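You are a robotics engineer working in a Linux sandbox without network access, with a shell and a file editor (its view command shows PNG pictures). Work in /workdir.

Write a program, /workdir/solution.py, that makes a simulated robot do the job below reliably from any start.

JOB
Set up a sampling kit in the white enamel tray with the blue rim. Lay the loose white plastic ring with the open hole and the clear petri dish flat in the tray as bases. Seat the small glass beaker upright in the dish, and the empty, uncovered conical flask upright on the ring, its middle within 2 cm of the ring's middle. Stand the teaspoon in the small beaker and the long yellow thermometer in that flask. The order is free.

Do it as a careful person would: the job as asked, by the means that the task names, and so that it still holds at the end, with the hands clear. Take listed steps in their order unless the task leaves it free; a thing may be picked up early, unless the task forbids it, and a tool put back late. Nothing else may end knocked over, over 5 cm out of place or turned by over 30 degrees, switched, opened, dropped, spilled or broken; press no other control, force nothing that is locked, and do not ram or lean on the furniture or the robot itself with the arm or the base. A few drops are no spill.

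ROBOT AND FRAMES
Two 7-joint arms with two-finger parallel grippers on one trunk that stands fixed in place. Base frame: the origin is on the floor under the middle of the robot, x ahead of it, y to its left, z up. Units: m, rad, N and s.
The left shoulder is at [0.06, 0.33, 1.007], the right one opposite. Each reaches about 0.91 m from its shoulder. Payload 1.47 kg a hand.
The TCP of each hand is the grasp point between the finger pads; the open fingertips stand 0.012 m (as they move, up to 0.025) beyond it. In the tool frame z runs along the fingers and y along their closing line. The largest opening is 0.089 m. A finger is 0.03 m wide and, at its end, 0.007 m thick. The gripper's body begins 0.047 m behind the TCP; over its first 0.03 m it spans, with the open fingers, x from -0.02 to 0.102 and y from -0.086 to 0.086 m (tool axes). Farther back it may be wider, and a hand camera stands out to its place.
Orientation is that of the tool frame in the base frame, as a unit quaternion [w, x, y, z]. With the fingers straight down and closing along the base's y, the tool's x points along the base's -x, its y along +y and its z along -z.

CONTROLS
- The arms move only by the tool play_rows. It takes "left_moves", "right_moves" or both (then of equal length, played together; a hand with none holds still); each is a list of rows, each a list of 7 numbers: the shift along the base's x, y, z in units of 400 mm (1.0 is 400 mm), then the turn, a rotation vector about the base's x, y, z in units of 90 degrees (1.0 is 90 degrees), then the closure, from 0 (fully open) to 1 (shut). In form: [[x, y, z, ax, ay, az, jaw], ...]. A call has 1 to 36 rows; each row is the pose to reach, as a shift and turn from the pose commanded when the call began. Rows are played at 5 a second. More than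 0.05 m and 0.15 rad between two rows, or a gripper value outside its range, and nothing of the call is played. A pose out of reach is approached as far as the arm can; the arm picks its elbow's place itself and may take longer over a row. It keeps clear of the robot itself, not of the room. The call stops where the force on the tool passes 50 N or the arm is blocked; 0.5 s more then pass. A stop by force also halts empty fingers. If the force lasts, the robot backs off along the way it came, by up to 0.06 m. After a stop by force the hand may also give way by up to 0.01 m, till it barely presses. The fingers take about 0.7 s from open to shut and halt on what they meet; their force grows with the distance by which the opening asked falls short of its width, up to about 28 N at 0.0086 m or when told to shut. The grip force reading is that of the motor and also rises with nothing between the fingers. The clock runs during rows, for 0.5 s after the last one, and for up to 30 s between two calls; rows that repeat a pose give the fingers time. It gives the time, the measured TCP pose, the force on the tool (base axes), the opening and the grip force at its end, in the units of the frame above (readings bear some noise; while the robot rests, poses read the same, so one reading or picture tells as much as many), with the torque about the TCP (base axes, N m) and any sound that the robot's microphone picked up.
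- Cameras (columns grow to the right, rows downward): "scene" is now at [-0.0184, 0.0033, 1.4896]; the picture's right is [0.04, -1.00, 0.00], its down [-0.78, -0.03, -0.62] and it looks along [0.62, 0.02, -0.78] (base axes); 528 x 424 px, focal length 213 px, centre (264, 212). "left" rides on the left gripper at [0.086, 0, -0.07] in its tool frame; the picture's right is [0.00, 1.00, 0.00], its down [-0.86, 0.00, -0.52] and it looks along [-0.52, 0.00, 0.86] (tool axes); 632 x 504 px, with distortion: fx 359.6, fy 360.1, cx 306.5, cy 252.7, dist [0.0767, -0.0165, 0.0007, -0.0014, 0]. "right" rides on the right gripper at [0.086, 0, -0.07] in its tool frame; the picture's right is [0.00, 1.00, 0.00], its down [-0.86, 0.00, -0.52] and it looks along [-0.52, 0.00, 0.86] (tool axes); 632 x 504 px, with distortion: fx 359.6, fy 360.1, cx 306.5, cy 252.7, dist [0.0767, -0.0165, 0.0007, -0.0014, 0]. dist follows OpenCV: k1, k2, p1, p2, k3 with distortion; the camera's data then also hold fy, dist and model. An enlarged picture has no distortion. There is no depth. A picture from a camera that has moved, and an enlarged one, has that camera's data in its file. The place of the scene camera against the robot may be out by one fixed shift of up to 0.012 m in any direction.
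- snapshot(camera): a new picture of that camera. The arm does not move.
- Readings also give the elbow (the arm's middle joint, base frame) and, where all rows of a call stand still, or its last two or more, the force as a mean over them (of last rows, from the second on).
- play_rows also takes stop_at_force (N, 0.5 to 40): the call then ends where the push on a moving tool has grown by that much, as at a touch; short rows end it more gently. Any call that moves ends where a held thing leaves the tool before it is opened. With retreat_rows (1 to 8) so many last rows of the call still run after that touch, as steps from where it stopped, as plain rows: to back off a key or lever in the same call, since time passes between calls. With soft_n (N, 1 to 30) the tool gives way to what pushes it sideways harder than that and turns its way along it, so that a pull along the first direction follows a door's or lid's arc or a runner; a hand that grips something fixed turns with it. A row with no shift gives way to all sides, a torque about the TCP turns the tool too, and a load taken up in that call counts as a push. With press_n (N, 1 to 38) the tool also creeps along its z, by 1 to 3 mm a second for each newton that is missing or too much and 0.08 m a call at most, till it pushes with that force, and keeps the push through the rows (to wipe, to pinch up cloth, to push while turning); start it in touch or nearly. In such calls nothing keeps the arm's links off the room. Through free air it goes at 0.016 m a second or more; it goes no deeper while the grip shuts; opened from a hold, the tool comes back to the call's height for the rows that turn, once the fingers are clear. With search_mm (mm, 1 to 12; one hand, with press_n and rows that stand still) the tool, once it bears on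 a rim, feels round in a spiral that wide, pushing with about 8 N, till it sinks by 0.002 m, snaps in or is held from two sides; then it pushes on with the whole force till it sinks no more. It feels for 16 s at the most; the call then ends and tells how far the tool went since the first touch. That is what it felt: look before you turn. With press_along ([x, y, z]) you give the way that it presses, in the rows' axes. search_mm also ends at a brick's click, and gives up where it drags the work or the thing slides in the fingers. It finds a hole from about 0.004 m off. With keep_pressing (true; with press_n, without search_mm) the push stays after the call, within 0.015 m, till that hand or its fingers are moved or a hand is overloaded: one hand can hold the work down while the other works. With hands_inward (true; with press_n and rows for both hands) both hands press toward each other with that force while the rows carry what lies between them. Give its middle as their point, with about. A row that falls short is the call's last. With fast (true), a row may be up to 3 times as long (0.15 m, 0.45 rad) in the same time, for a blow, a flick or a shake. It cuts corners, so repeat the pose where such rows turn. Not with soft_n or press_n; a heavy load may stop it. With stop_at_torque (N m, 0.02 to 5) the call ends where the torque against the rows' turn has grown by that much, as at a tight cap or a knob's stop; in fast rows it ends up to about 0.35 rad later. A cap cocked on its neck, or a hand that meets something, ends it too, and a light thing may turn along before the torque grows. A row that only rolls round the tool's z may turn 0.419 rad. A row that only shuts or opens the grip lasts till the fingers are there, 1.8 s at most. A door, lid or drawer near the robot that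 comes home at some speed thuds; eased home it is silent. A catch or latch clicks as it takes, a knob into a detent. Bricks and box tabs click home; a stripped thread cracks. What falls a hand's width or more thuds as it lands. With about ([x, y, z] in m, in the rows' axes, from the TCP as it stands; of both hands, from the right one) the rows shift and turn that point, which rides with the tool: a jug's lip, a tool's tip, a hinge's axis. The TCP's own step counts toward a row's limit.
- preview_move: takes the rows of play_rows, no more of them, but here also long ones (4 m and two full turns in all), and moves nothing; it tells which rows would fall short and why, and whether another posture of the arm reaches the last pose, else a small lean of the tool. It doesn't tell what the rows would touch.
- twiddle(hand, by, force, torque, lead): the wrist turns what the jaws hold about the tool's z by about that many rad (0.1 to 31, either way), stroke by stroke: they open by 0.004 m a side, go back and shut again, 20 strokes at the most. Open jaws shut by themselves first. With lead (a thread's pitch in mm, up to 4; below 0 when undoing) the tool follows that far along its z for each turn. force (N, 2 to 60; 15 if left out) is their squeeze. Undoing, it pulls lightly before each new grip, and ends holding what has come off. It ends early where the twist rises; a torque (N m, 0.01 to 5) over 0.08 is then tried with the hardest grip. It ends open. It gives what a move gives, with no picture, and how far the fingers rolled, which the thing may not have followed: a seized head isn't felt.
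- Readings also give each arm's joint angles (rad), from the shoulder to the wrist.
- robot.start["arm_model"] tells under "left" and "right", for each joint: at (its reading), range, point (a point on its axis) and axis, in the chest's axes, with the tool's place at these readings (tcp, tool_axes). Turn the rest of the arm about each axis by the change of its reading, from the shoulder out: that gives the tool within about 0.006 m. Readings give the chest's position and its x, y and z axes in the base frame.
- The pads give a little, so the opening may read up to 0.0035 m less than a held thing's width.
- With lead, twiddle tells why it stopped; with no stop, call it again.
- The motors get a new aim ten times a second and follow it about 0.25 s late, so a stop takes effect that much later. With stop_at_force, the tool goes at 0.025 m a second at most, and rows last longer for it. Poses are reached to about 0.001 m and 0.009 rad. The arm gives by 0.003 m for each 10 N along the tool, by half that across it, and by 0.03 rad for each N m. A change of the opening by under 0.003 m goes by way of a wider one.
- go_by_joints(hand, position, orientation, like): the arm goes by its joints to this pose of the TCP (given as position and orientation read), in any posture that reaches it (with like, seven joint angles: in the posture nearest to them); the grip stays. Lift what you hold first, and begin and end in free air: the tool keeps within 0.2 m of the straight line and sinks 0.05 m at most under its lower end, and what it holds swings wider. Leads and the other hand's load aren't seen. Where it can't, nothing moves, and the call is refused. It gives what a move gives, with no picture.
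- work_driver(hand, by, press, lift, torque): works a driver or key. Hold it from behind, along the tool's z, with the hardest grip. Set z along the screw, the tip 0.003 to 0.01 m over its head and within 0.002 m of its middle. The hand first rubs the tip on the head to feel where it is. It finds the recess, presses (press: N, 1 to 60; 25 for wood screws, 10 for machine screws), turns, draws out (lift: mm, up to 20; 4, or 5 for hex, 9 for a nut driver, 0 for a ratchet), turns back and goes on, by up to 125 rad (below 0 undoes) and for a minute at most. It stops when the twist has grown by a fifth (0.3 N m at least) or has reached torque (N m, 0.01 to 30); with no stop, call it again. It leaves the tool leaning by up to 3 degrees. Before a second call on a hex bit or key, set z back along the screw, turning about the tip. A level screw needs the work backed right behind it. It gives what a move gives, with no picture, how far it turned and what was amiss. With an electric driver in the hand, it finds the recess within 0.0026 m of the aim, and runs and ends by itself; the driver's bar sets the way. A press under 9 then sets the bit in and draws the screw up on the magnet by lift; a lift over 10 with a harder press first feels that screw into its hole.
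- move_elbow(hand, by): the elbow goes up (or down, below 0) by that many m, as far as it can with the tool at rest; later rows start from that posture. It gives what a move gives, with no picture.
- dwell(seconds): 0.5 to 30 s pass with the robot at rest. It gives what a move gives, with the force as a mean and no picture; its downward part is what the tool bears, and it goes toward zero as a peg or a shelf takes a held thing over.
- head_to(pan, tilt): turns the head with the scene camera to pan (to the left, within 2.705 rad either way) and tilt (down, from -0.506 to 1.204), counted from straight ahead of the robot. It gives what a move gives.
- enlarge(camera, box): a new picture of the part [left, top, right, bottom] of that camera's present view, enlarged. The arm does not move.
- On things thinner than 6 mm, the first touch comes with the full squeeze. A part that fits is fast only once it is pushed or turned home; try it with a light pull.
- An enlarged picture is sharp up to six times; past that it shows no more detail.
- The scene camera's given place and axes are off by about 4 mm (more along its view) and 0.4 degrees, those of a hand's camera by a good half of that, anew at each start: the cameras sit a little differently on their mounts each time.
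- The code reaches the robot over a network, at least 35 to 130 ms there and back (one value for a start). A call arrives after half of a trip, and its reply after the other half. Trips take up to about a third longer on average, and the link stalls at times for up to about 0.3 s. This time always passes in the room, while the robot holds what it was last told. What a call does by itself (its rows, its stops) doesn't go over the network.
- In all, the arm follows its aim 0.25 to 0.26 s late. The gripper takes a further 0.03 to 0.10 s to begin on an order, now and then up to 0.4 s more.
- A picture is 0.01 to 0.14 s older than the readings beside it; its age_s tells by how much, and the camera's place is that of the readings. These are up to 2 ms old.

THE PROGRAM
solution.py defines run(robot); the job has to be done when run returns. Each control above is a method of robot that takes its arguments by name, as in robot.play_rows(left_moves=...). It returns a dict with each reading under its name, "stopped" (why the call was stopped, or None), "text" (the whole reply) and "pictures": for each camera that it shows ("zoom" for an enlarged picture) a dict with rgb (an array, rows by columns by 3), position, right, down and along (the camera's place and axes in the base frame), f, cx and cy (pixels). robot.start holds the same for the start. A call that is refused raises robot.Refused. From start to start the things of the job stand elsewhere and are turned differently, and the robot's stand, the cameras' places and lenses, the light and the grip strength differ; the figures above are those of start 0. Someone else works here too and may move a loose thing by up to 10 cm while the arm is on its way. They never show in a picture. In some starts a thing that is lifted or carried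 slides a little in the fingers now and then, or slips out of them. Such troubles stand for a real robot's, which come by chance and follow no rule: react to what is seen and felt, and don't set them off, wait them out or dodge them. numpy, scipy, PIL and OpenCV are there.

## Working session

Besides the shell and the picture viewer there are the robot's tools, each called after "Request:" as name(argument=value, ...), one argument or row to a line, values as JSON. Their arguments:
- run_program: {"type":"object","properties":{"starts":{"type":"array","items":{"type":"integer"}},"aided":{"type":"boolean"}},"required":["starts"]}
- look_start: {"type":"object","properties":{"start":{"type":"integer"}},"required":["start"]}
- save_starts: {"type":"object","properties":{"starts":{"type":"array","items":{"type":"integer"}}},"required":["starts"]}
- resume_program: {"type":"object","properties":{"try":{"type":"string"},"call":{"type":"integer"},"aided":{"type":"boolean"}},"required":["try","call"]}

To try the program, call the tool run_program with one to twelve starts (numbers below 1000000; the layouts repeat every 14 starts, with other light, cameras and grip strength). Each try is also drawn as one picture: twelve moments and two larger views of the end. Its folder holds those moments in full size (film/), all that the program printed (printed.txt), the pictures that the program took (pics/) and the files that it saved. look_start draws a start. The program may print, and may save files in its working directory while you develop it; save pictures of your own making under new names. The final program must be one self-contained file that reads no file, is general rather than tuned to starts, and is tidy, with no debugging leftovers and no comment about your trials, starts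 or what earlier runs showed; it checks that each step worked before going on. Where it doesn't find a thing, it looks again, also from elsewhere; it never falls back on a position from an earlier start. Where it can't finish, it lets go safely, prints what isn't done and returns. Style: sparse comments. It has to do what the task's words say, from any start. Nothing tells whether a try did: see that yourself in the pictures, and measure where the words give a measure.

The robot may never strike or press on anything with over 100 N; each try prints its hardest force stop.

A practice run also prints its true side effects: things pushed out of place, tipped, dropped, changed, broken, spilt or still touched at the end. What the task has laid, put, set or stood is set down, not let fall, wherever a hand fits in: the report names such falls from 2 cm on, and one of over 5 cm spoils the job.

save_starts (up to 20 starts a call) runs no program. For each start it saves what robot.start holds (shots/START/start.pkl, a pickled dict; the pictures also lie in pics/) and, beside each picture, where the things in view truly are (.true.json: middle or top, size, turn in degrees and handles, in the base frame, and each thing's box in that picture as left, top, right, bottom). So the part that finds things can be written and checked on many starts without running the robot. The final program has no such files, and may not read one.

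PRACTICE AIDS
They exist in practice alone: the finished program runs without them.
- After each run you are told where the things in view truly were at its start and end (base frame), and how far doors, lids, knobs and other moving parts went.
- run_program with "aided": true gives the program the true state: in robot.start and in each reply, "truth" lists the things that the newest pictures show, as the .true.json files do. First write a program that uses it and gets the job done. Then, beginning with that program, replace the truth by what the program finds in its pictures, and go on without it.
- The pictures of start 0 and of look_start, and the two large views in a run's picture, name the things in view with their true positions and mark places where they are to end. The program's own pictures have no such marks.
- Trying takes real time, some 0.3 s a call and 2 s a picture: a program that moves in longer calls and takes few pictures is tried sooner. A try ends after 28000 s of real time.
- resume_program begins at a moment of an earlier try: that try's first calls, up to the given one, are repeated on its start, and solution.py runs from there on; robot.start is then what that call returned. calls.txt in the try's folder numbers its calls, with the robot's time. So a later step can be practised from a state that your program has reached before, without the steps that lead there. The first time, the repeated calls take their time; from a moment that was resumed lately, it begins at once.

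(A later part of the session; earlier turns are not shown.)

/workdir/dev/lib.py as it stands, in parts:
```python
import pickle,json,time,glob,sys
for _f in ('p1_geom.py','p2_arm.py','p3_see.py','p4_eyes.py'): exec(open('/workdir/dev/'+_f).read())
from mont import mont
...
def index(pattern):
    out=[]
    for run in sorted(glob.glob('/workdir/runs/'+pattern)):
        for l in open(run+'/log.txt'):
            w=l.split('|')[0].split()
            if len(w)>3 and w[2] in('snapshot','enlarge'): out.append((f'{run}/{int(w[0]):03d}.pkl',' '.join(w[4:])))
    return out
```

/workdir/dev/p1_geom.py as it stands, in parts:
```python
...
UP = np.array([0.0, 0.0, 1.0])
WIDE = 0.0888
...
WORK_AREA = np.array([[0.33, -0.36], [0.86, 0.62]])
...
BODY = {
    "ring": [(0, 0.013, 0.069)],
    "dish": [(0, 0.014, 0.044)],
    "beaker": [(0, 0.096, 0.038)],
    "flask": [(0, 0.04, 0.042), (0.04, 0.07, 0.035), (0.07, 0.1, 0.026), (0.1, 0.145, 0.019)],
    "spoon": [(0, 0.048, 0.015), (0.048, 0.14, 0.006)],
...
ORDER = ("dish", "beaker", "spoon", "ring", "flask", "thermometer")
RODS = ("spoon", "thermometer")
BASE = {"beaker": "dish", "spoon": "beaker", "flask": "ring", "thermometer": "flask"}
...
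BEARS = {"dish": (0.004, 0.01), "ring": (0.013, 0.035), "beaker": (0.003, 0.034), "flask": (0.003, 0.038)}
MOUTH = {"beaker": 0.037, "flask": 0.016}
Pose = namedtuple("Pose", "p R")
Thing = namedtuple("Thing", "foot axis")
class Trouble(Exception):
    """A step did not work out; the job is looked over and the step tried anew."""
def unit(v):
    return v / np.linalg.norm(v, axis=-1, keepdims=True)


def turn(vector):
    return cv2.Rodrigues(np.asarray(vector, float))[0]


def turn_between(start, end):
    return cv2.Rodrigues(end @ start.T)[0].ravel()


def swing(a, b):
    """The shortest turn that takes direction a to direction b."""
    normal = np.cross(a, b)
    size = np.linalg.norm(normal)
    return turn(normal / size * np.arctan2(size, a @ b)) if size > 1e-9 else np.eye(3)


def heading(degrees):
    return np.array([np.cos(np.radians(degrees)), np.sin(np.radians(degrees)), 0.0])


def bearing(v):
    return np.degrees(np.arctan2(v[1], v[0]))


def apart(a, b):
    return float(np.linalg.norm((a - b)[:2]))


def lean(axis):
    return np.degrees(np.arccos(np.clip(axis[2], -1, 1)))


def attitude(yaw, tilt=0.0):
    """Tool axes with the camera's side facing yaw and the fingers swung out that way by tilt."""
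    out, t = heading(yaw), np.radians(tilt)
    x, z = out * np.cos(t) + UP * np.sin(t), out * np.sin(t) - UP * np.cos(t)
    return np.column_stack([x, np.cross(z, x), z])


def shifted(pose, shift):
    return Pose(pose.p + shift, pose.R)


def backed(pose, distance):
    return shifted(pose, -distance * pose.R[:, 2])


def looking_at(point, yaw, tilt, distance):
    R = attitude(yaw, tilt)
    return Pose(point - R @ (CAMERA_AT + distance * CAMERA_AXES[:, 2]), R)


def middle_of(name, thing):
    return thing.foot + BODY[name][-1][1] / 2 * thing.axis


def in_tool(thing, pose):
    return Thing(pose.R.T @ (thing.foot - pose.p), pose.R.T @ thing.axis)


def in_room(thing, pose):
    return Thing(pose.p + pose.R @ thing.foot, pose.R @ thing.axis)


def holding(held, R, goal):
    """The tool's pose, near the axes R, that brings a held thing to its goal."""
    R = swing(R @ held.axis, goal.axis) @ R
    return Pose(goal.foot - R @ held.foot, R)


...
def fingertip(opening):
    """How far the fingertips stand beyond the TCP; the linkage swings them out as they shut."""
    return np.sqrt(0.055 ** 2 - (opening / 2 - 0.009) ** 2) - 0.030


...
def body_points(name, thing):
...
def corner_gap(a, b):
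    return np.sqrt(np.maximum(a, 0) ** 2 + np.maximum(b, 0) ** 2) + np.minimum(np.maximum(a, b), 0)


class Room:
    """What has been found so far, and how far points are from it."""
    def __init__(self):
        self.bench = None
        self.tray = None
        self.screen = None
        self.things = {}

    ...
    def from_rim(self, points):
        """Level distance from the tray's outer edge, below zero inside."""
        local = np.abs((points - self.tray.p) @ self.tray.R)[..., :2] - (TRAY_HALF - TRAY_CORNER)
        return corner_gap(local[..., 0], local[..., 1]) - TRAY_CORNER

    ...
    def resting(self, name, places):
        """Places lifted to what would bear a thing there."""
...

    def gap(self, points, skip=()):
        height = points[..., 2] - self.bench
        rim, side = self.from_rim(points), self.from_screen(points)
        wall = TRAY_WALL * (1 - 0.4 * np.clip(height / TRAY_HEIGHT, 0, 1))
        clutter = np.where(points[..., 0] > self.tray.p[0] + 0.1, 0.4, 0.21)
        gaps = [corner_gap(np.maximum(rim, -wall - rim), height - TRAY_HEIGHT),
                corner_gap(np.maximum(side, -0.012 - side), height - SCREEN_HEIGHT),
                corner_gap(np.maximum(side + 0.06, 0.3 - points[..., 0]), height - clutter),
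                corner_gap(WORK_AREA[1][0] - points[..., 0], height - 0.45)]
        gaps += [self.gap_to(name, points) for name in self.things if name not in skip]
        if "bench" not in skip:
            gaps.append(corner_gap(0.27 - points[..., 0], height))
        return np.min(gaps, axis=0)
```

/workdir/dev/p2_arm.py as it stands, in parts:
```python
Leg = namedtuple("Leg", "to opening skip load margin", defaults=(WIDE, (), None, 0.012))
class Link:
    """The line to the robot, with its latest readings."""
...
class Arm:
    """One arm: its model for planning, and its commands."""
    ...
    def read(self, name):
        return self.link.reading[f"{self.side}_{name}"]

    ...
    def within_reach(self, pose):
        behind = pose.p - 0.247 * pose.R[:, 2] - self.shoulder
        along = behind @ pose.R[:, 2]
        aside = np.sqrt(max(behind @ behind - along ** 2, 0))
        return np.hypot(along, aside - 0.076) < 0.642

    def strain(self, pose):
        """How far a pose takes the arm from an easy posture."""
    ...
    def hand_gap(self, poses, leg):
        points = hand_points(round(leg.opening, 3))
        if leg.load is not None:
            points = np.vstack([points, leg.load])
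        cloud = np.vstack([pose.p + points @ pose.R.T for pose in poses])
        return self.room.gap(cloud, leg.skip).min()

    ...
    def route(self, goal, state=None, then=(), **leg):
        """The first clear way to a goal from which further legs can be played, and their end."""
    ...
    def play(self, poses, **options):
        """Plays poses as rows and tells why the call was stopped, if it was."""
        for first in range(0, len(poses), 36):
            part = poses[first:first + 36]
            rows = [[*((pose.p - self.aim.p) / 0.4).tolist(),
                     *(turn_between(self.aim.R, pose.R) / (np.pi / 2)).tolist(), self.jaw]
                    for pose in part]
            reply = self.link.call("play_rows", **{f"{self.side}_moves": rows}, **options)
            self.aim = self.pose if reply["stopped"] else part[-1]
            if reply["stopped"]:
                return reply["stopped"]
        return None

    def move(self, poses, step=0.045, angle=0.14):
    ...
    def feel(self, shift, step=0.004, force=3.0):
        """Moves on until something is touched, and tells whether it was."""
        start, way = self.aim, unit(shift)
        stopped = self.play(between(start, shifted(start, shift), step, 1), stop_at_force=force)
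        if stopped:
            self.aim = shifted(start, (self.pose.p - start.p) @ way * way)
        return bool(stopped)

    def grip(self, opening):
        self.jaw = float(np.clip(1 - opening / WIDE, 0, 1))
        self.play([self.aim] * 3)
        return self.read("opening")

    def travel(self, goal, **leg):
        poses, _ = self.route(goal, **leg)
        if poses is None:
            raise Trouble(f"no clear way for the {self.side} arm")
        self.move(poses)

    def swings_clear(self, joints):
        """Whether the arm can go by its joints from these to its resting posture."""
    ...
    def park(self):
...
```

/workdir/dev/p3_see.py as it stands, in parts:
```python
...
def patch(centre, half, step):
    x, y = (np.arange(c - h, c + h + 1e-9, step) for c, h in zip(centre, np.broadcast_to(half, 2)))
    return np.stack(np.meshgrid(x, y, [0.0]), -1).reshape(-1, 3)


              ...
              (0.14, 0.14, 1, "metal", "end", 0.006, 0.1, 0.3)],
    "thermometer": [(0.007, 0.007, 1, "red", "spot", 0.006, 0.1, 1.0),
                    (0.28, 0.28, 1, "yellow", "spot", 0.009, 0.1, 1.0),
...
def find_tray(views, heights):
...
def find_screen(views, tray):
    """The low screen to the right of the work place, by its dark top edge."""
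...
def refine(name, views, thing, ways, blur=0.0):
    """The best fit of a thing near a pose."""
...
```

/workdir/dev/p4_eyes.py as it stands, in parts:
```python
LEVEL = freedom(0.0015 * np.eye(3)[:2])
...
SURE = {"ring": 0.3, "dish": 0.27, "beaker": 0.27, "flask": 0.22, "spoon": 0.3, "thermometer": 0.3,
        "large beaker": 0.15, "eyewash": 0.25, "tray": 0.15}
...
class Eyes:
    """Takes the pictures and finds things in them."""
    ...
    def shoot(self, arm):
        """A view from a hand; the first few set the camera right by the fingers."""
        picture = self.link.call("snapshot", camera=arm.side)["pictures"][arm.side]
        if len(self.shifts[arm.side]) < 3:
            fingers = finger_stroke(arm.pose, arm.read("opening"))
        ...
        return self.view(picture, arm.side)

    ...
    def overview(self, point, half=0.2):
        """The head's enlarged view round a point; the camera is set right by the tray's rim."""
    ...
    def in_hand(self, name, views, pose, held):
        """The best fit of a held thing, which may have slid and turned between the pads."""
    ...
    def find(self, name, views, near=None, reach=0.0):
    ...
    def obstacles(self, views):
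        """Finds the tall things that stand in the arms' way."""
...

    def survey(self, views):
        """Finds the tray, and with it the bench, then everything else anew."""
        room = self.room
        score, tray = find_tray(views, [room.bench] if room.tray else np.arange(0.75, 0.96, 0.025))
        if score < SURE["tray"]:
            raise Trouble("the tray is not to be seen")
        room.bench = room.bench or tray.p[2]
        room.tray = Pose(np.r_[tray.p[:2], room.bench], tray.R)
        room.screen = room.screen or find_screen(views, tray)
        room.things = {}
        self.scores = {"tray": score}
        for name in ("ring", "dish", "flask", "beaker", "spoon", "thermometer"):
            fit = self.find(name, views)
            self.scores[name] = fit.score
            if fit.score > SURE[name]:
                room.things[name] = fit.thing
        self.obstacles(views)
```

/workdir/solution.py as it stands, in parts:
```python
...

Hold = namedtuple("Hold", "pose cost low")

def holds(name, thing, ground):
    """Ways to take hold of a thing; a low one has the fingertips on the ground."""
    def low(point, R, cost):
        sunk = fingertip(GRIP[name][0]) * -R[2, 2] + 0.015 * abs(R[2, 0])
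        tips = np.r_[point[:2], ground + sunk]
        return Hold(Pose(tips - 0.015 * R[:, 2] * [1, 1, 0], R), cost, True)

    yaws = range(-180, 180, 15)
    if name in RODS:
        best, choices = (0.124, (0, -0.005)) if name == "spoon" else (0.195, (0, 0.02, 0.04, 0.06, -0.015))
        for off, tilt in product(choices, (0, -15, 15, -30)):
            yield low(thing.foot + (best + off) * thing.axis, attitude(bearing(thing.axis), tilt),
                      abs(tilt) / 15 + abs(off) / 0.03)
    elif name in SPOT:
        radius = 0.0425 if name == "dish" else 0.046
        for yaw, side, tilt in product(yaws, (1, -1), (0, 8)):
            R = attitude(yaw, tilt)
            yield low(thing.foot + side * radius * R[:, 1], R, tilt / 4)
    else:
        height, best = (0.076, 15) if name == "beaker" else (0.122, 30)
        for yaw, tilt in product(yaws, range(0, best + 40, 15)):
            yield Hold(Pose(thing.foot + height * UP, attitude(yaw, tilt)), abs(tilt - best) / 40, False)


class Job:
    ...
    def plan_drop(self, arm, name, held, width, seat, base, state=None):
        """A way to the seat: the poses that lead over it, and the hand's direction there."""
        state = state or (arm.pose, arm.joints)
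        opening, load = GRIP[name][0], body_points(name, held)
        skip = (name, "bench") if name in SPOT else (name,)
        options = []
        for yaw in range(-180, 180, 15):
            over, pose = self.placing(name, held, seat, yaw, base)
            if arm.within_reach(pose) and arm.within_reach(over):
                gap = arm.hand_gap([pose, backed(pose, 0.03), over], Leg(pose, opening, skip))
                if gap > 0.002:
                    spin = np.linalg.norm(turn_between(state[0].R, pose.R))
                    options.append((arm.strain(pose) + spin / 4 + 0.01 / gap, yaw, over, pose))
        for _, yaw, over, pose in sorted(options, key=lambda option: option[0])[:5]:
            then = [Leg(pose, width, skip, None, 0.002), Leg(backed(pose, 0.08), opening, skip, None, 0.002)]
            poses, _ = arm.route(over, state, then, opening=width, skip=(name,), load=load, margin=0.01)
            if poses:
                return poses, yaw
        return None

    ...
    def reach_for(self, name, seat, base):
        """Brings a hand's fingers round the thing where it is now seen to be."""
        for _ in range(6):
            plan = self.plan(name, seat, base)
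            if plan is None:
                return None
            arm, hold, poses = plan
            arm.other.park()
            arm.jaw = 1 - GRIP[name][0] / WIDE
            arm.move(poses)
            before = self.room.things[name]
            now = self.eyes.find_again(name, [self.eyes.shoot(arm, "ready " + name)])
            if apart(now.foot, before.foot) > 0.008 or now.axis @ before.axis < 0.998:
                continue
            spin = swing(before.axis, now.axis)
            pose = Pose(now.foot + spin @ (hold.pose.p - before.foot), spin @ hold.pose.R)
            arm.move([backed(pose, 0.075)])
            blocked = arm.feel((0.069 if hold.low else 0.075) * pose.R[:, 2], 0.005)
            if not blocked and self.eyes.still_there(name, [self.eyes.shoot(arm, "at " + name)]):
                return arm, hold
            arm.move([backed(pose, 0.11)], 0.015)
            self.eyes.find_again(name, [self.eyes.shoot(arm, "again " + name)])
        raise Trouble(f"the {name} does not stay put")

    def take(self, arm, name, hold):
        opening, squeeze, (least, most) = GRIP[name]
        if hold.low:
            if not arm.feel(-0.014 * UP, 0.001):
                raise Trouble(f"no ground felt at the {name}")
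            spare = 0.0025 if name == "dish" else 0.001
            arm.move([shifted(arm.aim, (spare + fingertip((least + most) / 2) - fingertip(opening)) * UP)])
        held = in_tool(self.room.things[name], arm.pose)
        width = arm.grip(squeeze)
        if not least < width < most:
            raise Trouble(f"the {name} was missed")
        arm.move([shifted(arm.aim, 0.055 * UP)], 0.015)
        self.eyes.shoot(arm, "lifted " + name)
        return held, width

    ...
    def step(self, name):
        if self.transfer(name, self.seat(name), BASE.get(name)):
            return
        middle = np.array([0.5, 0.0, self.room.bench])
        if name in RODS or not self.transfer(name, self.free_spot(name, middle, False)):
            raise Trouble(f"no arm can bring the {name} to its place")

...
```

```bash
cd /workdir/dev; cp p5_job.py p5_old.py; python - <<'E'
s=open('p1_geom.py').read()
s=s.replace('''    def gap(self, points, skip=()):
        height =''','''    def gap(self, points, skip=()):
        if self.tray is None:
            return corner_gap(0.27 - points[..., 0], points[..., 2] - self.bench - 0.26)
        height =''').replace("        self.bench = None\n","        self.bench = 0.85\n")
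open('p1_geom.py','w').write(s)

s=open('p2_arm.py').read()
s=s.replace('''            if reply["stopped"]:
                return reply["stopped"]
''','''            if "left the tool" in (reply["stopped"] or ""):
                raise Trouble(f"a thing slipped out of the {self.side} hand")
            if reply["stopped"]:
                return reply["stopped"]
''')
s=s.replace('''    def travel(self, goal, **leg):
        poses, _ = self.route(goal, **leg)
        if poses is None:
            raise Trouble(f"no clear way for the {self.side} arm")
        self.move(poses)

''','')
open('p2_arm.py','w').write(s)

s=open('p4_eyes.py').read()
s=s[:s.index('    def survey(')]+'''    def survey(self, views):
        """Finds the tray, and with it the bench, then everything else anew."""
        room = self.room
        score, tray = find_tray(views, room.bench + np.array([0] if room.tray else np.linspace(-0.1, 0.1, 9)))
        if score < SURE["tray"]:
            raise Trouble("the tray is not to be seen")
        room.bench = room.bench if room.tray else tray.p[2]
        room.tray = Pose(np.r_[tray.p[:2], room.bench], tray.R)
        room.screen = room.screen or find_screen(views, tray)
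        before, room.things = room.things, {}
        for name in ("ring", "dish", "flask", "beaker", "spoon", "thermometer"):
            self.settle(name, self.find(name, views), views, before.get(name))
        self.obstacles(views)

    def settle(self, name, fit, views, last):
        """Takes a new find for a thing, unless it shows as well where it was last seen."""
        if last is not None:
            stayed = refine(name, views, last, LEVEL / 2)
            if stayed.score > max(0.55 * SURE[name], fit.score - 0.1):
                near = apart(middle_of(name, fit.thing), middle_of(name, last)) < 0.004
                self.room.things[name] = fit.thing if near else stayed.thing
                return True
        if fit.score > SURE[name]:
            self.room.things[name] = fit.thing
        return fit.score > SURE[name]

    def follow(self, name, views):
        """Finds a thing again that may have been moved a little."""
        fit = self.find(name, views, middle_of(name, self.room.things[name]), 0.12)
        if fit.score < SURE[name]:
            raise Trouble(f"the {name} is out of sight")
        self.room.things[name] = fit.thing
        return fit.thing

    def still_there(self, name, views):
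        thing = self.room.things[name]
        stayed = refine(name, views, thing, LEVEL / 2)
        found = self.find(name, views, middle_of(name, thing), 0.12)
        return (stayed.score > max(0.8 * SURE[name], found.score - 0.1)
                and apart(stayed.thing.foot, thing.foot) < 0.005)
'''
open('p4_eyes.py','w').write(s)
E
cat > p5_job.py <<'E'


# Where in the tray the two bases are wanted.
SPOT = {"dish": (-0.03, 0.09), "ring": (-0.03, -0.08)}
# The opening of the fingers before a grip, and the least and most that a true hold reads.
GRIP = {
    "dish": (0.026, 0.002, 0.012),
    "ring": (0.064, 0.036, 0.054),
    "beaker": (WIDE, 0.06, 0.08),
    "flask": (0.07, 0.026, 0.042),
    "spoon": (0.03, 0.002, 0.014),
    "thermometer": (0.03, 0.004, 0.013),
}
# The heights over its seat at which a thing is looked at on its way down.
STATIONS = {"beaker": (0.121, 0.06, 0.018), "flask": (0.17, 0.11, 0.018), "dish": (0.055, 0.018),
            "ring": (0.055, 0.018), None: (0.055, 0.018)}
# Points of the bench that each hand looks at, with its direction and tilt.
SIGHTS = {"left": (((0.55, 0.24), 0, 50), ((0.58, -0.04), -50, 56)),
          "right": (((0.55, -0.14), 0, 48), ((0.58, 0.12), 45, 58))}

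Hold = namedtuple("Hold", "pose cost low")


def holds(name, thing, ground):
    """Ways to take hold of a thing; a low one has the fingertips on the ground."""
    def low(point, R, cost):
        sunk = fingertip(GRIP[name][0]) * -R[2, 2] + 0.015 * abs(R[2, 0])
        tips = np.r_[point[:2], ground + sunk]
        return Hold(Pose(tips - 0.015 * R[:, 2] * [1, 1, 0], R), cost, True)

    yaws = range(-180, 180, 15)
    if name in RODS:
        best, choices = (0.124, (0, -0.005)) if name == "spoon" else (0.205, (0, 0.02, 0.04, 0.06, -0.02))
        for off, tilt in product(choices, (0, -15, 15, -30)):
            yield low(thing.foot + (best + off) * thing.axis, attitude(bearing(thing.axis), tilt),
                      abs(tilt) / 15 + abs(off) / 0.03)
    elif name in SPOT:
        radius = 0.0425 if name == "dish" else 0.046
        for yaw, side, tilt in product(yaws, (1, -1), (0, 8)):
            R = attitude(yaw, tilt)
            yield low(thing.foot + side * radius * R[:, 1], R, tilt / 4)
    else:
        height, best = (0.076, 15) if name == "beaker" else (0.122, 30)
        for yaw, tilt in product(yaws, range(0, best + 40, 15)):
            yield Hold(Pose(thing.foot + height * UP, attitude(yaw, tilt)), abs(tilt - best) / 40, False)


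class Transfer:
    """Brings one thing onto or into its base, or to a place that is given."""

    def __init__(self, eyes, name, place=None):
        self.eyes, self.room, self.name, self.place = eyes, eyes.room, name, place
        self.base = BASE[name] if place is None else None
        self.stations = STATIONS[self.base]
        self.opening, _, self.width = GRIP[name]
        self.arm, self.held, self.trail = None, None, []

    @property
    def seat(self):
        if self.base is None:
            return self.place
        return self.room.things[self.base].foot + BEARS[self.base][0] * UP

    def placing(self, held, yaw, height=0.0):
        """The tool's pose, facing yaw, that has a held thing so high over its seat."""
        slant, back = {"beaker": (12, 0.008), "flask": (4, 0.005)}.get(self.base, (0, 0))
        axis = turn(np.radians(slant) * heading(yaw + 90)) @ UP
        goal = Thing(self.seat - back * heading(yaw) + height * axis, axis)
        return holding(held, attitude(yaw, np.degrees(np.arctan2(held.axis[0], -held.axis[2]))), goal)

    def plan_drop(self, arm, held, state):
        """A way to the seat: the poses that lead over it, and the hand's direction there."""
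        name = self.name
        skip = (name, "bench") if name in SPOT else (name,)
        options = []
        for yaw in range(-180, 180, 15):
            over, pose = self.placing(held, yaw, self.stations[0]), self.placing(held, yaw)
            if arm.within_reach(pose) and arm.within_reach(over):
                gap = arm.hand_gap([pose, backed(pose, 0.03), over], Leg(pose, self.opening, skip))
                spin = np.linalg.norm(turn_between(state[0].R, pose.R))
                edge_on = abs(heading(yaw) @ heading(bearing(self.seat))) if name in RODS else 0
                if gap > 0.002:
                    options.append((arm.strain(pose) + spin / 4 + 0.01 / gap + 2 * edge_on ** 2, yaw, over, pose))
        for _, yaw, over, pose in sorted(options, key=lambda option: option[0])[:6]:
            then = [Leg(pose, self.width, skip, None, 0.002),
                    Leg(backed(pose, 0.08), self.opening, skip, None, 0.002)]
            poses, _ = arm.route(over, state, then, opening=self.width, skip=(name,),
                                 load=body_points(name, held), margin=0.01)
            if poses:
                return poses, yaw
        return None

    def plan(self):
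        """The arm and the hold that bring the thing to its seat, and the way to that hold."""
        name, thing = self.name, self.room.things[self.name]
        ground = self.room.ground(middle_of(name, thing))
        options = []
        for hold, arm in product(holds(name, thing, ground), self.eyes.arms):
            if not arm.within_reach(hold.pose):
                continue
            held, facing = in_tool(thing, hold.pose), bearing(self.seat - arm.shoulder)
            ends = [self.placing(held, facing + off) for off in (0, 90, -90)]
            ends = [pose for pose in ends if arm.within_reach(pose)]
            leg = Leg(hold.pose, self.opening, (name, "bench") if hold.low else (name,), None, 0.002)
            gap = arm.hand_gap([backed(hold.pose, d) for d in (0, 0.02, 0.05)], leg) if ends else 0
            if gap > leg.margin:
                cost = hold.cost + arm.strain(hold.pose) + min(map(arm.strain, ends)) + 0.012 / gap
                options.append((cost + 0.5 * (self.arm is arm.other), arm, hold, held, leg))
        for _, arm, hold, held, leg in sorted(options, key=lambda option: option[0])[:30]:
            then = [leg, leg._replace(to=shifted(hold.pose, 0.055 * UP), opening=self.width)]
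            poses, state = arm.route(backed(hold.pose, 0.09), then=then, opening=self.opening)
            if poses and self.plan_drop(arm, held, state):
                return arm, hold, poses
        return None

    def reach(self):
        """Brings a hand's fingers round the thing where it is now seen to be."""
        name, eyes = self.name, self.eyes
        for _ in range(6):
            plan = self.plan()
            if plan is None and self.arm:
                self.arm.park()
                plan = self.plan()
            if plan is None:
                return None
            arm, hold, poses = plan
            arm.other.park()
            self.arm, arm.jaw = arm, 1 - self.opening / WIDE
            arm.move(poses)
            before = self.room.things[name]
            now = eyes.follow(name, [eyes.shoot(arm)])
            if apart(now.foot, before.foot) > 0.008 or now.axis @ before.axis < 0.998:
                continue
            spin = swing(before.axis, now.axis)
            pose = Pose(now.foot + spin @ (hold.pose.p - before.foot), spin @ hold.pose.R)
            arm.move([backed(pose, 0.075)])
            blocked = arm.feel((0.069 if hold.low else 0.075) * pose.R[:, 2], 0.005)
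            if not blocked and eyes.still_there(name, [eyes.shoot(arm)]):
                return hold
            arm.move([backed(pose, 0.12)], 0.015)
            eyes.follow(name, [eyes.shoot(arm)])
        raise Trouble(f"the {name} does not stay put")

    def take(self, hold):
        name, arm, (opening, least, most) = self.name, self.arm, GRIP[self.name]
        if hold.low:
            if not arm.feel(-0.014 * UP, 0.001):
                raise Trouble(f"no ground is felt at the {name}")
            spare = 0.0025 if name == "dish" else 0.001
            arm.move([shifted(arm.aim, (spare + fingertip((least + most) / 2) - fingertip(opening)) * UP)])
        self.held = in_tool(self.room.things[name], arm.pose)
        self.width = arm.grip(0.0)
        if not least < self.width < most:
            raise Trouble(f"the {name} was missed")
        self.trail = [shifted(arm.aim, 0.055 * UP)]
        arm.move(self.trail, 0.015)
        self.look([self.eyes.shoot(arm)])

    def look(self, views):
        """Measures how the thing now sits in the fingers."""
        name, arm = self.name, self.arm
        fit = self.eyes.in_hand(name, views, arm.pose, self.held)
        if arm.read("opening") < 0.0015 or fit.score < 0.4 * SURE[name]:
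            raise Trouble(f"the {name} has slipped")
        self.room.things[name], self.held = fit.thing, in_tool(fit.thing, arm.pose)

    def in_mouth(self):
        vessel, rod = self.room.things[self.base], self.room.things[self.name]
        mouth = vessel.foot + BODY[self.base][-1][1] * UP
        along = (mouth - rod.foot)[2] / rod.axis[2]
        return along < 0 or apart(rod.foot + along * rod.axis, mouth) < MOUTH[self.base]

    def align(self, yaw, height):
        """Brings the thing over its seat by sight, and tells whether a small move did it."""
        name, arm, eyes = self.name, self.arm, self.eyes
        for _ in range(3):
            views = [eyes.shoot(arm)]
            if self.base:
                views.append(eyes.overview(self.seat + (height / 2 + 0.5 * BODY[name][-1][1]) * UP))
            self.look(views)
            if self.base:
                base = self.room.things[self.base]
                if not eyes.settle(self.base, eyes.find(self.base, views, base.foot, 0.12), views, base):
                    raise Trouble(f"the {self.base} is out of sight")
            pose = self.placing(self.held, yaw, height)
            miss = apart(self.room.things[name].foot, in_room(self.held, pose).foot)
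            if miss > 0.025 or (self.base in MOUTH and not self.in_mouth()):
                return False
            arm.move([pose], 0.008, 0.03)
            if miss < 0.003:
                return True
        return miss < 0.006

    def lower(self, yaw):
        """Lowers the thing station by station, and tells whether it has come to bear on its seat."""
        arm, last = self.arm, self.stations[-1]
        for height, lower in zip(self.stations, self.stations[1:]):
            if not self.align(yaw, height):
                return False
            if arm.feel(self.placing(self.held, yaw, lower).p - arm.aim.p, 0.004, 2.0):
                return False
        if not self.align(yaw, last):
            return False
        way = self.placing(self.held, yaw).p - arm.aim.p
        touched = arm.feel(way + 0.014 * unit(way), 0.001, 2.0)
        above = (in_room(self.held, arm.pose).foot - self.seat)[2]
        return touched and above < (0.012 if self.name in RODS else 0.006)

    def put(self):
        name, arm, eyes = self.name, self.arm, self.eyes
        for _ in range(4):
            drop = self.plan_drop(arm, self.held, (arm.pose, arm.joints))
            if drop is None:
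                raise Trouble(f"there is no way on with the {name}")
            poses, yaw = drop
            arm.move(poses, 0.03, 0.1)
            self.trail += poses
            if self.lower(yaw):
                break
            thing = in_room(self.held, arm.pose)
            rise = self.seat[2] + self.stations[0] + 0.01 - thing.foot[2]
            self.trail.append(shifted(arm.aim, max(rise, 0.005) / thing.axis[2] * thing.axis))
            arm.move(self.trail[-1:], 0.008)
        else:
            raise Trouble(f"the {name} does not go onto its seat")
        self.room.things[name], self.trail = in_room(self.held, arm.pose), []
        arm.grip(self.opening)
        arm.move([backed(arm.aim, 0.09)], 0.012)
        views = [eyes.shoot(arm)]
        if self.base:
            views.append(eyes.overview(middle_of(name, self.room.things[name])))
        eyes.follow(name, views)

    def abandon(self):
        """Puts the thing back if it is still held, and withdraws the hand."""
        arm = self.arm
        if self.trail and arm.read("opening") > 0.0015:
            arm.move(self.trail[::-1], 0.015, 0.07)
            arm.feel(-0.075 * UP, 0.002, 2.0)
            self.room.things[self.name], self.trail = in_room(self.held, arm.pose), []
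        if not self.trail:
            arm.grip(self.opening)
        arm.move([shifted(arm.aim, 0.08 * unit(UP - arm.aim.R[:, 2]))], 0.012)

    def run(self):
        """Tells whether any arm could bring the thing there."""
        try:
            hold = self.reach()
            if hold:
                self.take(hold)
                self.put()
        except Trouble:
            if self.arm:
                self.abandon()
            raise
        if self.arm:
            self.arm.park()
        return hold is not None


class Job:
    def __init__(self, link):
        self.room = Room()
        left, right = self.arms = [Arm(link, side, self.room) for side in ("left", "right")]
        left.other, right.other = right, left
        self.eyes = Eyes(link, self.room, self.arms)
        self.surveys = 0

    def unfold(self):
        for arm in self.arms:
            aside = Pose(arm.shoulder + [0.3, -0.03 * arm.outward, 0.245], attitude(-150 * arm.outward))
            arm.move([aside, arm.home])

    def survey(self):
        """Looks the bench over with both hands, each time from other places."""
        room, views = self.room, []
        swerve = (0, 1, -1, 0.5, -0.5)[self.surveys % 5]
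        self.surveys += 1
        for arm in self.arms:
            arm.park()
        for arm in self.arms:
            arm.jaw = 0.0
            for (x, y), yaw, tilt in SIGHTS[arm.side]:
                point = np.array([x - 0.03 * abs(swerve), y + 0.04 * swerve, room.bench])
                poses, _ = arm.route(looking_at(point, yaw + 15 * swerve, tilt, 0.52))
                if poses:
                    arm.move(poses)
                    views.append(self.eyes.shoot(arm))
            arm.park()
        if room.tray:
            views.append(self.eyes.overview(room.tray.p + 0.08 * UP, 0.28))
        self.eyes.survey(views)

    def done(self, name):
        room = self.room
        thing = room.things.get(name)
        if thing is None:
            return False
        if name in SPOT:
            return lean(thing.axis) < 4 and room.from_rim(thing.foot) < -BODY[name][0][2] - 0.02
        if not self.done(BASE[name]):
            return False
        offset = apart(thing.foot, room.things[BASE[name]].foot)
        if name in RODS:
            return lean(thing.axis) < 50 and offset < 0.045
        return lean(thing.axis) < 4 and offset < 0.012

    def free_spot(self, name, wish, in_tray):
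        """The place near a wished one where a thing has room to stand."""
        room = self.room
        places = room.resting(None, patch(wish[:2], 0.2, 0.005))
        free = room.gap(places + 0.008 * UP, (name, "bench")) - BODY[name][0][2]
        allowed = (free > 0.003) & (places[:, 0] > WORK_AREA[0][0] + 0.08)
        if in_tray:
            allowed &= room.from_rim(places) < 0
        cost = np.linalg.norm((places - wish)[:, :2], axis=1) + 4 * np.maximum(0.02 - free, 0)
        return places[np.argmin(cost + 9 * ~allowed)]

    def step(self, name):
        """Brings a thing to its place, or else to where both arms reach."""
        tray = self.room.tray
        place = self.free_spot(name, tray.p + tray.R @ np.r_[SPOT[name], 0], True) if name in SPOT else None
        if Transfer(self.eyes, name, place).run():
            return
        place = self.free_spot(name, np.array([0.5, 0.0, self.room.bench]), False)
        if name in RODS or not Transfer(self.eyes, name, place).run():
            raise Trouble(f"no arm can bring the {name} to its place")

    def next_step(self):
        for name in ORDER:
            if name in self.room.things and not self.done(name) and (name in SPOT or self.done(BASE[name])):
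                return name
        return None

    def work(self):
        self.unfold()
        for _ in range(6):
            try:
                self.survey()
                if all(map(self.done, ORDER)):
                    return
                for _ in range(10):
                    if self.next_step():
                        self.step(self.next_step())
            except Trouble as trouble:
                print("Looking again:", trouble)
        print("Not done:", ", ".join(name for name in ORDER if not self.done(name)))


def run(robot):
    Job(Link(robot)).work()
E
cat > p9_log.py <<'E'


import pickle, traceback, time, sys
NAMES={'ring':'bath ring','dish':'petri dish','beaker':'small beaker','flask':'conical flask','spoon':'teaspoon','thermometer':'lab thermometer','large beaker':'large beaker'}
np.set_printoptions(precision=4,suppress=True,linewidth=200)
TRUTH={}; COUNT=[0]; LOG=open('log.txt','w'); ROOM=[None]
def log(*a): print(*a,file=LOG,flush=True)
def _tag():
    f=sys._getframe(2); words=[]; extra={}
    while f:
        n=f.f_code.co_name; me=f.f_locals.get('self')
        if isinstance(me,Transfer) and not words:
            words=[n,me.name]+(['%.3f'%f.f_locals['height']] if n=='align' else [])
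            if n=='reach': words[0]=['ready','at','again'][sorted(_lines).index(f.f_lineno)]
            extra=dict(held=me.held and tuple(me.held),arm=me.arm.side)
        if isinstance(me,Job) and n=='survey': words=['survey',str(me.surveys)]
        f=f.f_back
    return ' '.join(words),extra
import dis
_lines={i.positions.lineno for i in dis.get_instructions(Transfer.reach) if i.argval=='shoot'}
_call=Link.call
def _logged(self,name,**kw):
    COUNT[0]+=1
    r=_call(self,name,**kw)
    changed=[]
    for t in r.get('truth') or []:
        o=TRUTH.get(t['name'])
        if o and t['name'] in NAMES.values() and 'foot_top_z' in t and (np.abs(np.array(o.get('centre') or o.get('top'))-(t.get('centre') or t.get('top'))).max()>0.0015 or abs(o['tilt']-t['tilt'])>1): changed.append(f"{t['name'].split()[-1]} {t.get('centre') or t.get('top')} y{t['yaw']:.0f} t{t['tilt']} z{t['foot_top_z'][0]}")
        TRUTH[t['name']]=t
    h='left' if 'left_moves' in kw or 'left' in (kw.get('camera'),kw.get('hand')) else 'right'
    g=self.reading
    if name in('snapshot','enlarge'):
        pic=list(r['pictures'].values())[0]; tag,extra=_tag()
        pic=dict(pic); pic['rgb']=cv2.imencode('.png',pic['rgb'])[1]
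        room=ROOM[0]; extra['things']={k:tuple(v) for k,v in room.things.items()}; extra['room']=(room.bench,room.tray and tuple(room.tray),room.screen and tuple(room.screen))
        pickle.dump(dict(pic=pic,side=kw['camera'],tag=tag,truth=dict(TRUTH),fresh=[t['name'] for t in r.get('truth') or []],read={k:v for k,v in g.items() if k not in('pictures','arm_model','truth')},**extra),open(f'{COUNT[0]:03d}.pkl','wb'))
        log(COUNT[0],'%.1f'%g['time_s'],name,kw['camera'],tag,'|',changed or '')
    else:
        n=len(kw.get(h+'_moves',[]))
        extra=[l for l in r['text'].split('\n') if not l.startswith(('left_','right_','time_s','chest','head pan','left joints','right joints','stopped in'))]
        log(COUNT[0],'%.1f'%g['time_s'],name.replace('play_rows',''),h[0],n,'sf' if 'stop_at_force' in kw else '',g[h+'_position'],'F',g[h+'_force'],'open',g[h+'_opening'],'STOP '+r['stopped'].replace('the force on the tool changed by as much as was asked','touch').split('; the commanded')[0].replace('stopped in ','') if r['stopped'] else '',extra or '',changed or '')
    return r
Link.call=_logged
def _err(name,thing):
    t=TRUTH.get(NAMES.get(name))
    if thing is None or not t or 'centre' not in t: return ''
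    return 'err %s'%np.round((middle_of(name,thing)-t['centre'])*1000).astype(int).tolist()
def _wrap(cls,method,show):
    old=getattr(cls,method)
    def new(self,*a,**k):
        t0=time.process_time(); out=old(self,*a,**k); log('   ',method,show(self,out,*a),'%.1fs'%(time.process_time()-t0)); return out
    setattr(cls,method,new)
_fit=lambda self,fit,name,*a:f"{name} {fit.score:.2f} {middle_of(name,fit.thing).round(3) if fit.thing else ''} lean {lean(fit.thing.axis) if fit.thing else 0:.0f} {_err(name,fit.thing)}"
_wrap(Eyes,'find',_fit); _wrap(Eyes,'in_hand',_fit)
_wrap(Eyes,'settle',lambda self,out,name,fit,views,last:f"{name} {out} stayed {refine(name,views,last,LEVEL/2).score if last else 0:.2f} {_err(name,self.room.things.get(name))}")
_wrap(Eyes,'still_there',lambda self,out,name,views:f"{name} {out} stayed {refine(name,views,self.room.things[name],LEVEL/2).score:.2f} {_err(name,self.room.things[name])}")
_wrap(Transfer,'lower',lambda self,out,yaw:f"{self.name} {out} yaw {yaw} above {(in_room(self.held,self.arm.pose).foot-self.seat)[2]:.4f}")
_wrap(Transfer,'plan',lambda self,out:f"{self.name} "+(f"{out[0].side} yaw {bearing(out[1].pose.R[:,0]):.0f} tilt {180-lean(out[1].pose.R[:,2]):.0f} n {len(out[2])}" if out else 'NONE'))
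_ti=Trouble.__init__
def _trouble(self,*a): _ti(self,*a); log('TROUBLE',*a)
Trouble.__init__=_trouble
_ri=Room.__init__
def _room(self): _ri(self); ROOM[0]=self
Room.__init__=_room
_run=run
def run(robot):
    for t in robot.start.get('truth') or []: TRUTH[t['name']]=t
    t0=time.process_time()
    try: _run(robot)
    except Exception as e:
        log(traceback.format_exc()); print('EXC',repr(e))
    print('calls',COUNT[0],'cpu %.0f'%(time.process_time()-t0))
E
cat > build.sh <<'E'
cd /workdir/dev; cat p1_geom.py p2_arm.py p3_see.py p4_eyes.py p5_job.py > final.py; cat final.py ${1:-p9_log.py} > ../solution.py; python -c "exec(open('/workdir/solution.py').read())"; rm -f log.txt
E
sh build.sh; python - <<'E'
import pickle,numpy as np
exec(open('/workdir/dev/final.py').read())
class R: pass
r=R(); r.start=pickle.load(open('/workdir/shots/0/start.pkl','rb')); link=Link(r); job=Job(link)
def setarm(link,arm,pose,j):
    x,y,z,w=Rotation.from_matrix(pose.R).as_quat()
    link.reading.update({arm.side+'_position':pose.p,arm.side+'_orientation':[w,x,y,z],arm.side+'_joint angles':j})
for a in job.arms: setarm(link,a,a.home,a.posture)
for swerve in (0,1,-1,.5,-.5):
  for arm in job.arms:
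    st=None
    for (x,y),yaw,tilt in SIGHTS[arm.side]:
        pose=looking_at(np.array([x-0.03*abs(swerve),y+0.04*swerve,0.85]),yaw+15*swerve,tilt,0.52)
        poses,st=arm.route(pose,st); print(swerve,arm.side,pose.p.round(2),poses and len(poses),st and st[1].round(1))
E
```

```text
0 left [0.38 0.24 1.23] 1 [-0.2 -1.1  0.3  2.4  0.3  0.9  0. ]
0 left [0.45 0.12 1.21] 1 [ 0.5 -0.7 -0.1  2.4  0.6  0.6 -0.8]
0 right [ 0.39 -0.14  1.24] 1 [-0.2 -1.   0.5  2.2  0.3  1.   0.2]
0 right [ 0.42 -0.04  1.2 ] 1 [ 0.4 -0.6  0.2  2.4  0.6  0.4 -0.6]
1 left [0.36 0.24 1.23] 1 [-0.3 -1.2  0.4  2.4  0.2  1.1  0.3]
1 left [0.38 0.12 1.21] 1 [ 0.3 -1.   0.2  2.5  0.5  0.6 -0.4]
1 right [ 0.37 -0.14  1.24] 1 [-0.1 -1.   0.4  2.3  0.4  0.9 -0. ]
1 right [ 0.44 -0.03  1.2 ] 1 [ 0.6 -0.5 -0.   2.3  0.8  0.6 -1. ]
-1 left [0.36 0.24 1.23] 1 [-0.  -1.2  0.1  2.5  0.3  1.  -0.3]
-1 left [0.46 0.11 1.21] 1 [ 0.6 -0.5 -0.3  2.2  0.7  0.8 -1.1]
-1 right [ 0.37 -0.14  1.24] 1 [-0.4 -1.1  0.7  2.2  0.2  1.1  0.5]
-1 right [ 0.36 -0.03  1.2 ] 1 [ 0.2 -0.9  0.5  2.5  0.5  0.5 -0.1]
0.5 left [0.37 0.24 1.23] 1 [-0.2 -1.2  0.4  2.4  0.2  1.   0.2]
0.5 left [0.41 0.12 1.21] 1 [ 0.4 -0.8  0.   2.5  0.5  0.6 -0.6]
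0.5 right [ 0.38 -0.14  1.24] 1 [-0.1 -1.   0.5  2.3  0.3  0.9  0.1]
0.5 right [ 0.43 -0.03  1.2 ] 1 [ 0.5 -0.6  0.1  2.4  0.7  0.5 -0.8]
-0.5 left [0.37 0.24 1.23] 1 [-0.1 -1.1  0.2  2.5  0.3  0.9 -0.1]
-0.5 left [0.45 0.12 1.21] 1 [ 0.6 -0.6 -0.2  2.3  0.6  0.7 -1. ]
-0.5 right [ 0.38 -0.14  1.24] 1 [-0.3 -1.   0.6  2.2  0.2  1.   0.4]
-0.5 right [ 0.39 -0.03  1.2 ] 1 [ 0.3 -0.8  0.4  2.5  0.5  0.4 -0.3]
```

Request:
run_program(
  starts=[0,2,3],
  aided=true,
)

```text
start 0: the program ran to its end; ended at 650 s after 236 calls; force stops 0; side effects: none; picture: runs/009_start0/film.png
truly, at the start (base frame, m): bath ring middle [0.44, -0.015, 0.856], turned -180.0 degrees; enamel tray top [0.501, 0.26, 0.853], turned -180.0 degrees; petri dish middle [0.575, -0.007, 0.857], turned -166.0 degrees; small beaker middle [0.444, -0.201, 0.898], turned 83.0 degrees; conical flask middle [0.688, -0.168, 0.922], turned -115.0 degrees; teaspoon middle [0.448, 0.14, 0.861], turned -180.0 degrees; lab thermometer middle [0.59, 0.265, 0.859], turned -90.0 degrees
truly, at the end (base frame, m): bath ring middle [0.44, -0.015, 0.856], turned -180.0 degrees; enamel tray top [0.501, 0.26, 0.853], turned 180.0 degrees; petri dish middle [0.472, 0.351, 0.861], turned -152.0 degrees; small beaker middle [0.473, 0.351, 0.906], turned 98.0 degrees; conical flask middle [0.688, -0.168, 0.922], turned -115.0 degrees; teaspoon middle [0.497, 0.222, 0.861], turned 150.0 degrees; lab thermometer middle [0.59, 0.265, 0.859], turned -90.0 degrees; enamel tray middle [0.501, 0.26, 0.868], turned 180.0 degrees; large beaker middle [0.75, 0.108, 0.95], turned -168.0 degrees; paper cover middle [0.405, -0.604, 1.013], turned -177.0 degrees; paper cover middle [0.524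, -0.525, 1.009], turned -157.0 degrees; paper cover middle [0.521, -0.655, 1.009], turned -155.0 degrees; large wort flask middle [0.405, -0.604, 0.938], turned -177.0 degrees; large water flask middle [0.524, -0.525, 0.938], turned -157.0 degrees; paper cover middle [0.627, -0.525, 0.98], turned -177.0 degrees; paper cover middle [0.522, -0.77, 1.01], turned -177.0 degrees
truly, parts that move: eyewash dust cap turns from 0 (shut) to 110 (open) degrees: -0 at the start, -0 to -0 on the way, -0 at the end; eyewash lever turns from 0 (shut) to 16 (open) degrees: 0 at the start, 0 to 0 on the way, 0 at the end; tools drawer slides from 0 (shut) to 360 (open) mm: 0 at the start, 0 to 0 on the way, 0 at the end
Looking again: there is no way on with the spoon
Looking again: the spoon was missed
Looking again: the spoon was missed
Looking again: the spoon was missed
Looking again: there is no way on with the spoon
Looking again: there is no way on with the spoon
Not done: spoon, ring, flask, thermometer
calls 236 cpu 331

start 2: the program ran to its end; ended at 565 s after 194 calls; force stops 0; side effects: none; picture: runs/009_start2/film.png
truly, at the start (base frame, m): bath ring middle [0.44, -0.071, 0.856], turned 180.0 degrees; enamel tray top [0.501, 0.204, 0.853], turned 180.0 degrees; petri dish middle [0.583, -0.062, 0.857], turned -82.0 degrees; small beaker middle [0.535, -0.244, 0.898], turned 97.0 degrees; conical flask middle [0.653, -0.221, 0.922], turned 107.0 degrees; teaspoon middle [0.448, 0.084, 0.861], turned 180.0 degrees; lab thermometer middle [0.59, 0.209, 0.859], turned -90.0 degrees
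truly, at the end (base frame, m): bath ring middle [0.44, -0.071, 0.856], turned 180.0 degrees; enamel tray top [0.501, 0.204, 0.853], turned 180.0 degrees; petri dish middle [0.471, 0.296, 0.861], turned -126.0 degrees; small beaker middle [0.471, 0.296, 0.906], turned 96.0 degrees; conical flask middle [0.653, -0.221, 0.922], turned 107.0 degrees; teaspoon middle [0.448, 0.083, 0.861], turned -178.0 degrees; lab thermometer middle [0.59, 0.209, 0.859], turned -90.0 degrees; paper cover middle [0.404, -0.604, 1.013], turned -177.0 degrees; paper cover middle [0.524, -0.525, 1.009], turned -157.0 degrees; paper cover middle [0.521, -0.655, 1.009], turned -156.0 degrees; large wort flask middle [0.404, -0.604, 0.938], turned -177.0 degrees; large water flask middle [0.524, -0.525, 0.938], turned -157.0 degrees; paper cover middle [0.627, -0.525, 0.98], turned -177.0 degrees; paper cover middle [0.522, -0.77, 1.01], turned -177.0 degrees; large water flask middle [0.521, -0.655, 0.938], turned -156.0 degrees; small water flask middle [0.627, -0.525, 0.921], turned -177.0 degrees
truly, parts that move: eyewash dust cap turns from 0 (shut) to 110 (open) degrees: -0 at the start, -0 to -0 on the way, -0 at the end; eyewash lever turns from 0 (shut) to 16 (open) degrees: 0 at the start, 0 to 0 on the way, 0 at the end; soap pump slides from 0 (shut) to 13 (open) mm: -0 at the start, -0 to -0 on the way, -0 at the end; tools drawer slides from 0 (shut) to 360 (open) mm: 0 at the start, 0 to 0 on the way, 0 at the end
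Looking again: the spoon does not go onto its seat
Looking again: the spoon has slipped
Looking again: no arm can bring the spoon to its place
Looking again: no arm can bring the spoon to its place
Looking again: no arm can bring the spoon to its place
Looking again: no arm can bring the spoon to its place
Not done: spoon, ring, flask, thermometer
calls 194 cpu 321

start 3: the program ran to its end; ended at 549 s after 199 calls; force stops 0; side effects: none; picture: runs/009_start3/film.png
truly, at the start (base frame, m): bath ring middle [0.56, -0.168, 0.856], turned 85.0 degrees; enamel tray top [0.551, 0.3, 0.853], turned 180.0 degrees; petri dish middle [0.642, 0.025, 0.857], turned -67.0 degrees; small beaker middle [0.417, -0.256, 0.898], turned -104.0 degrees; conical flask middle [0.745, -0.205, 0.922], turned 108.0 degrees; teaspoon middle [0.498, 0.18, 0.861], turned 180.0 degrees; lab thermometer middle [0.64, 0.305, 0.859], turned -90.0 degrees; enamel tray middle [0.551, 0.3, 0.868], turned 180.0 degrees
truly, at the end (base frame, m): bath ring middle [0.56, -0.168, 0.856], turned 85.0 degrees; enamel tray top [0.551, 0.3, 0.853], turned 180.0 degrees; petri dish middle [0.523, 0.389, 0.861], turned -36.0 degrees; small beaker middle [0.524, 0.386, 0.906], turned -73.0 degrees; conical flask middle [0.745, -0.205, 0.922], turned 108.0 degrees; teaspoon middle [0.493, 0.214, 0.861], turned -153.0 degrees; lab thermometer middle [0.64, 0.305, 0.859], turned -90.0 degrees; enamel tray middle [0.551, 0.3, 0.868], turned 180.0 degrees; paper cover middle [0.454, -0.604, 1.013], turned -177.0 degrees; large beaker middle [0.8, 0.148, 0.95], turned -168.0 degrees; paper cover middle [0.574, -0.525, 1.009], turned -157.0 degrees; paper cover middle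 [0.571, -0.655, 1.009], turned -156.0 degrees; large wort flask middle [0.454, -0.604, 0.938], turned -177.0 degrees; large water flask middle [0.574, -0.525, 0.938], turned -157.0 degrees; paper cover middle [0.572, -0.77, 1.01], turned -177.0 degrees; large water flask middle [0.571, -0.655, 0.938], turned -156.0 degrees
truly, parts that move: eyewash dust cap turns from 0 (shut) to 110 (open) degrees: -0 at the start, -0 to -0 on the way, -0 at the end; eyewash lever turns from 0 (shut) to 16 (open) degrees: 0 at the start, 0 to 0 on the way, 0 at the end; right tap knob turns from 0 (shut) to 120 (open) degrees: 0 at the start, 0 to 0 on the way, 0 at the end; tools drawer slides from 0 (shut) to 360 (open) mm: 0 at the start, 0 to 0 on the way, 0 at the end; first bench drawer slides from 0 (shut) to 360 (open) mm: 68 at the start, 68 to 68 on the way, 68 at the end
Looking again: a thing slipped out of the left hand
Looking again: the spoon has slipped
Looking again: the spoon was missed
Looking again: the spoon was missed
Looking again: the spoon was missed
Looking again: the spoon was missed
Not done: spoon, ring, flask, thermometer
calls 199 cpu 297
```

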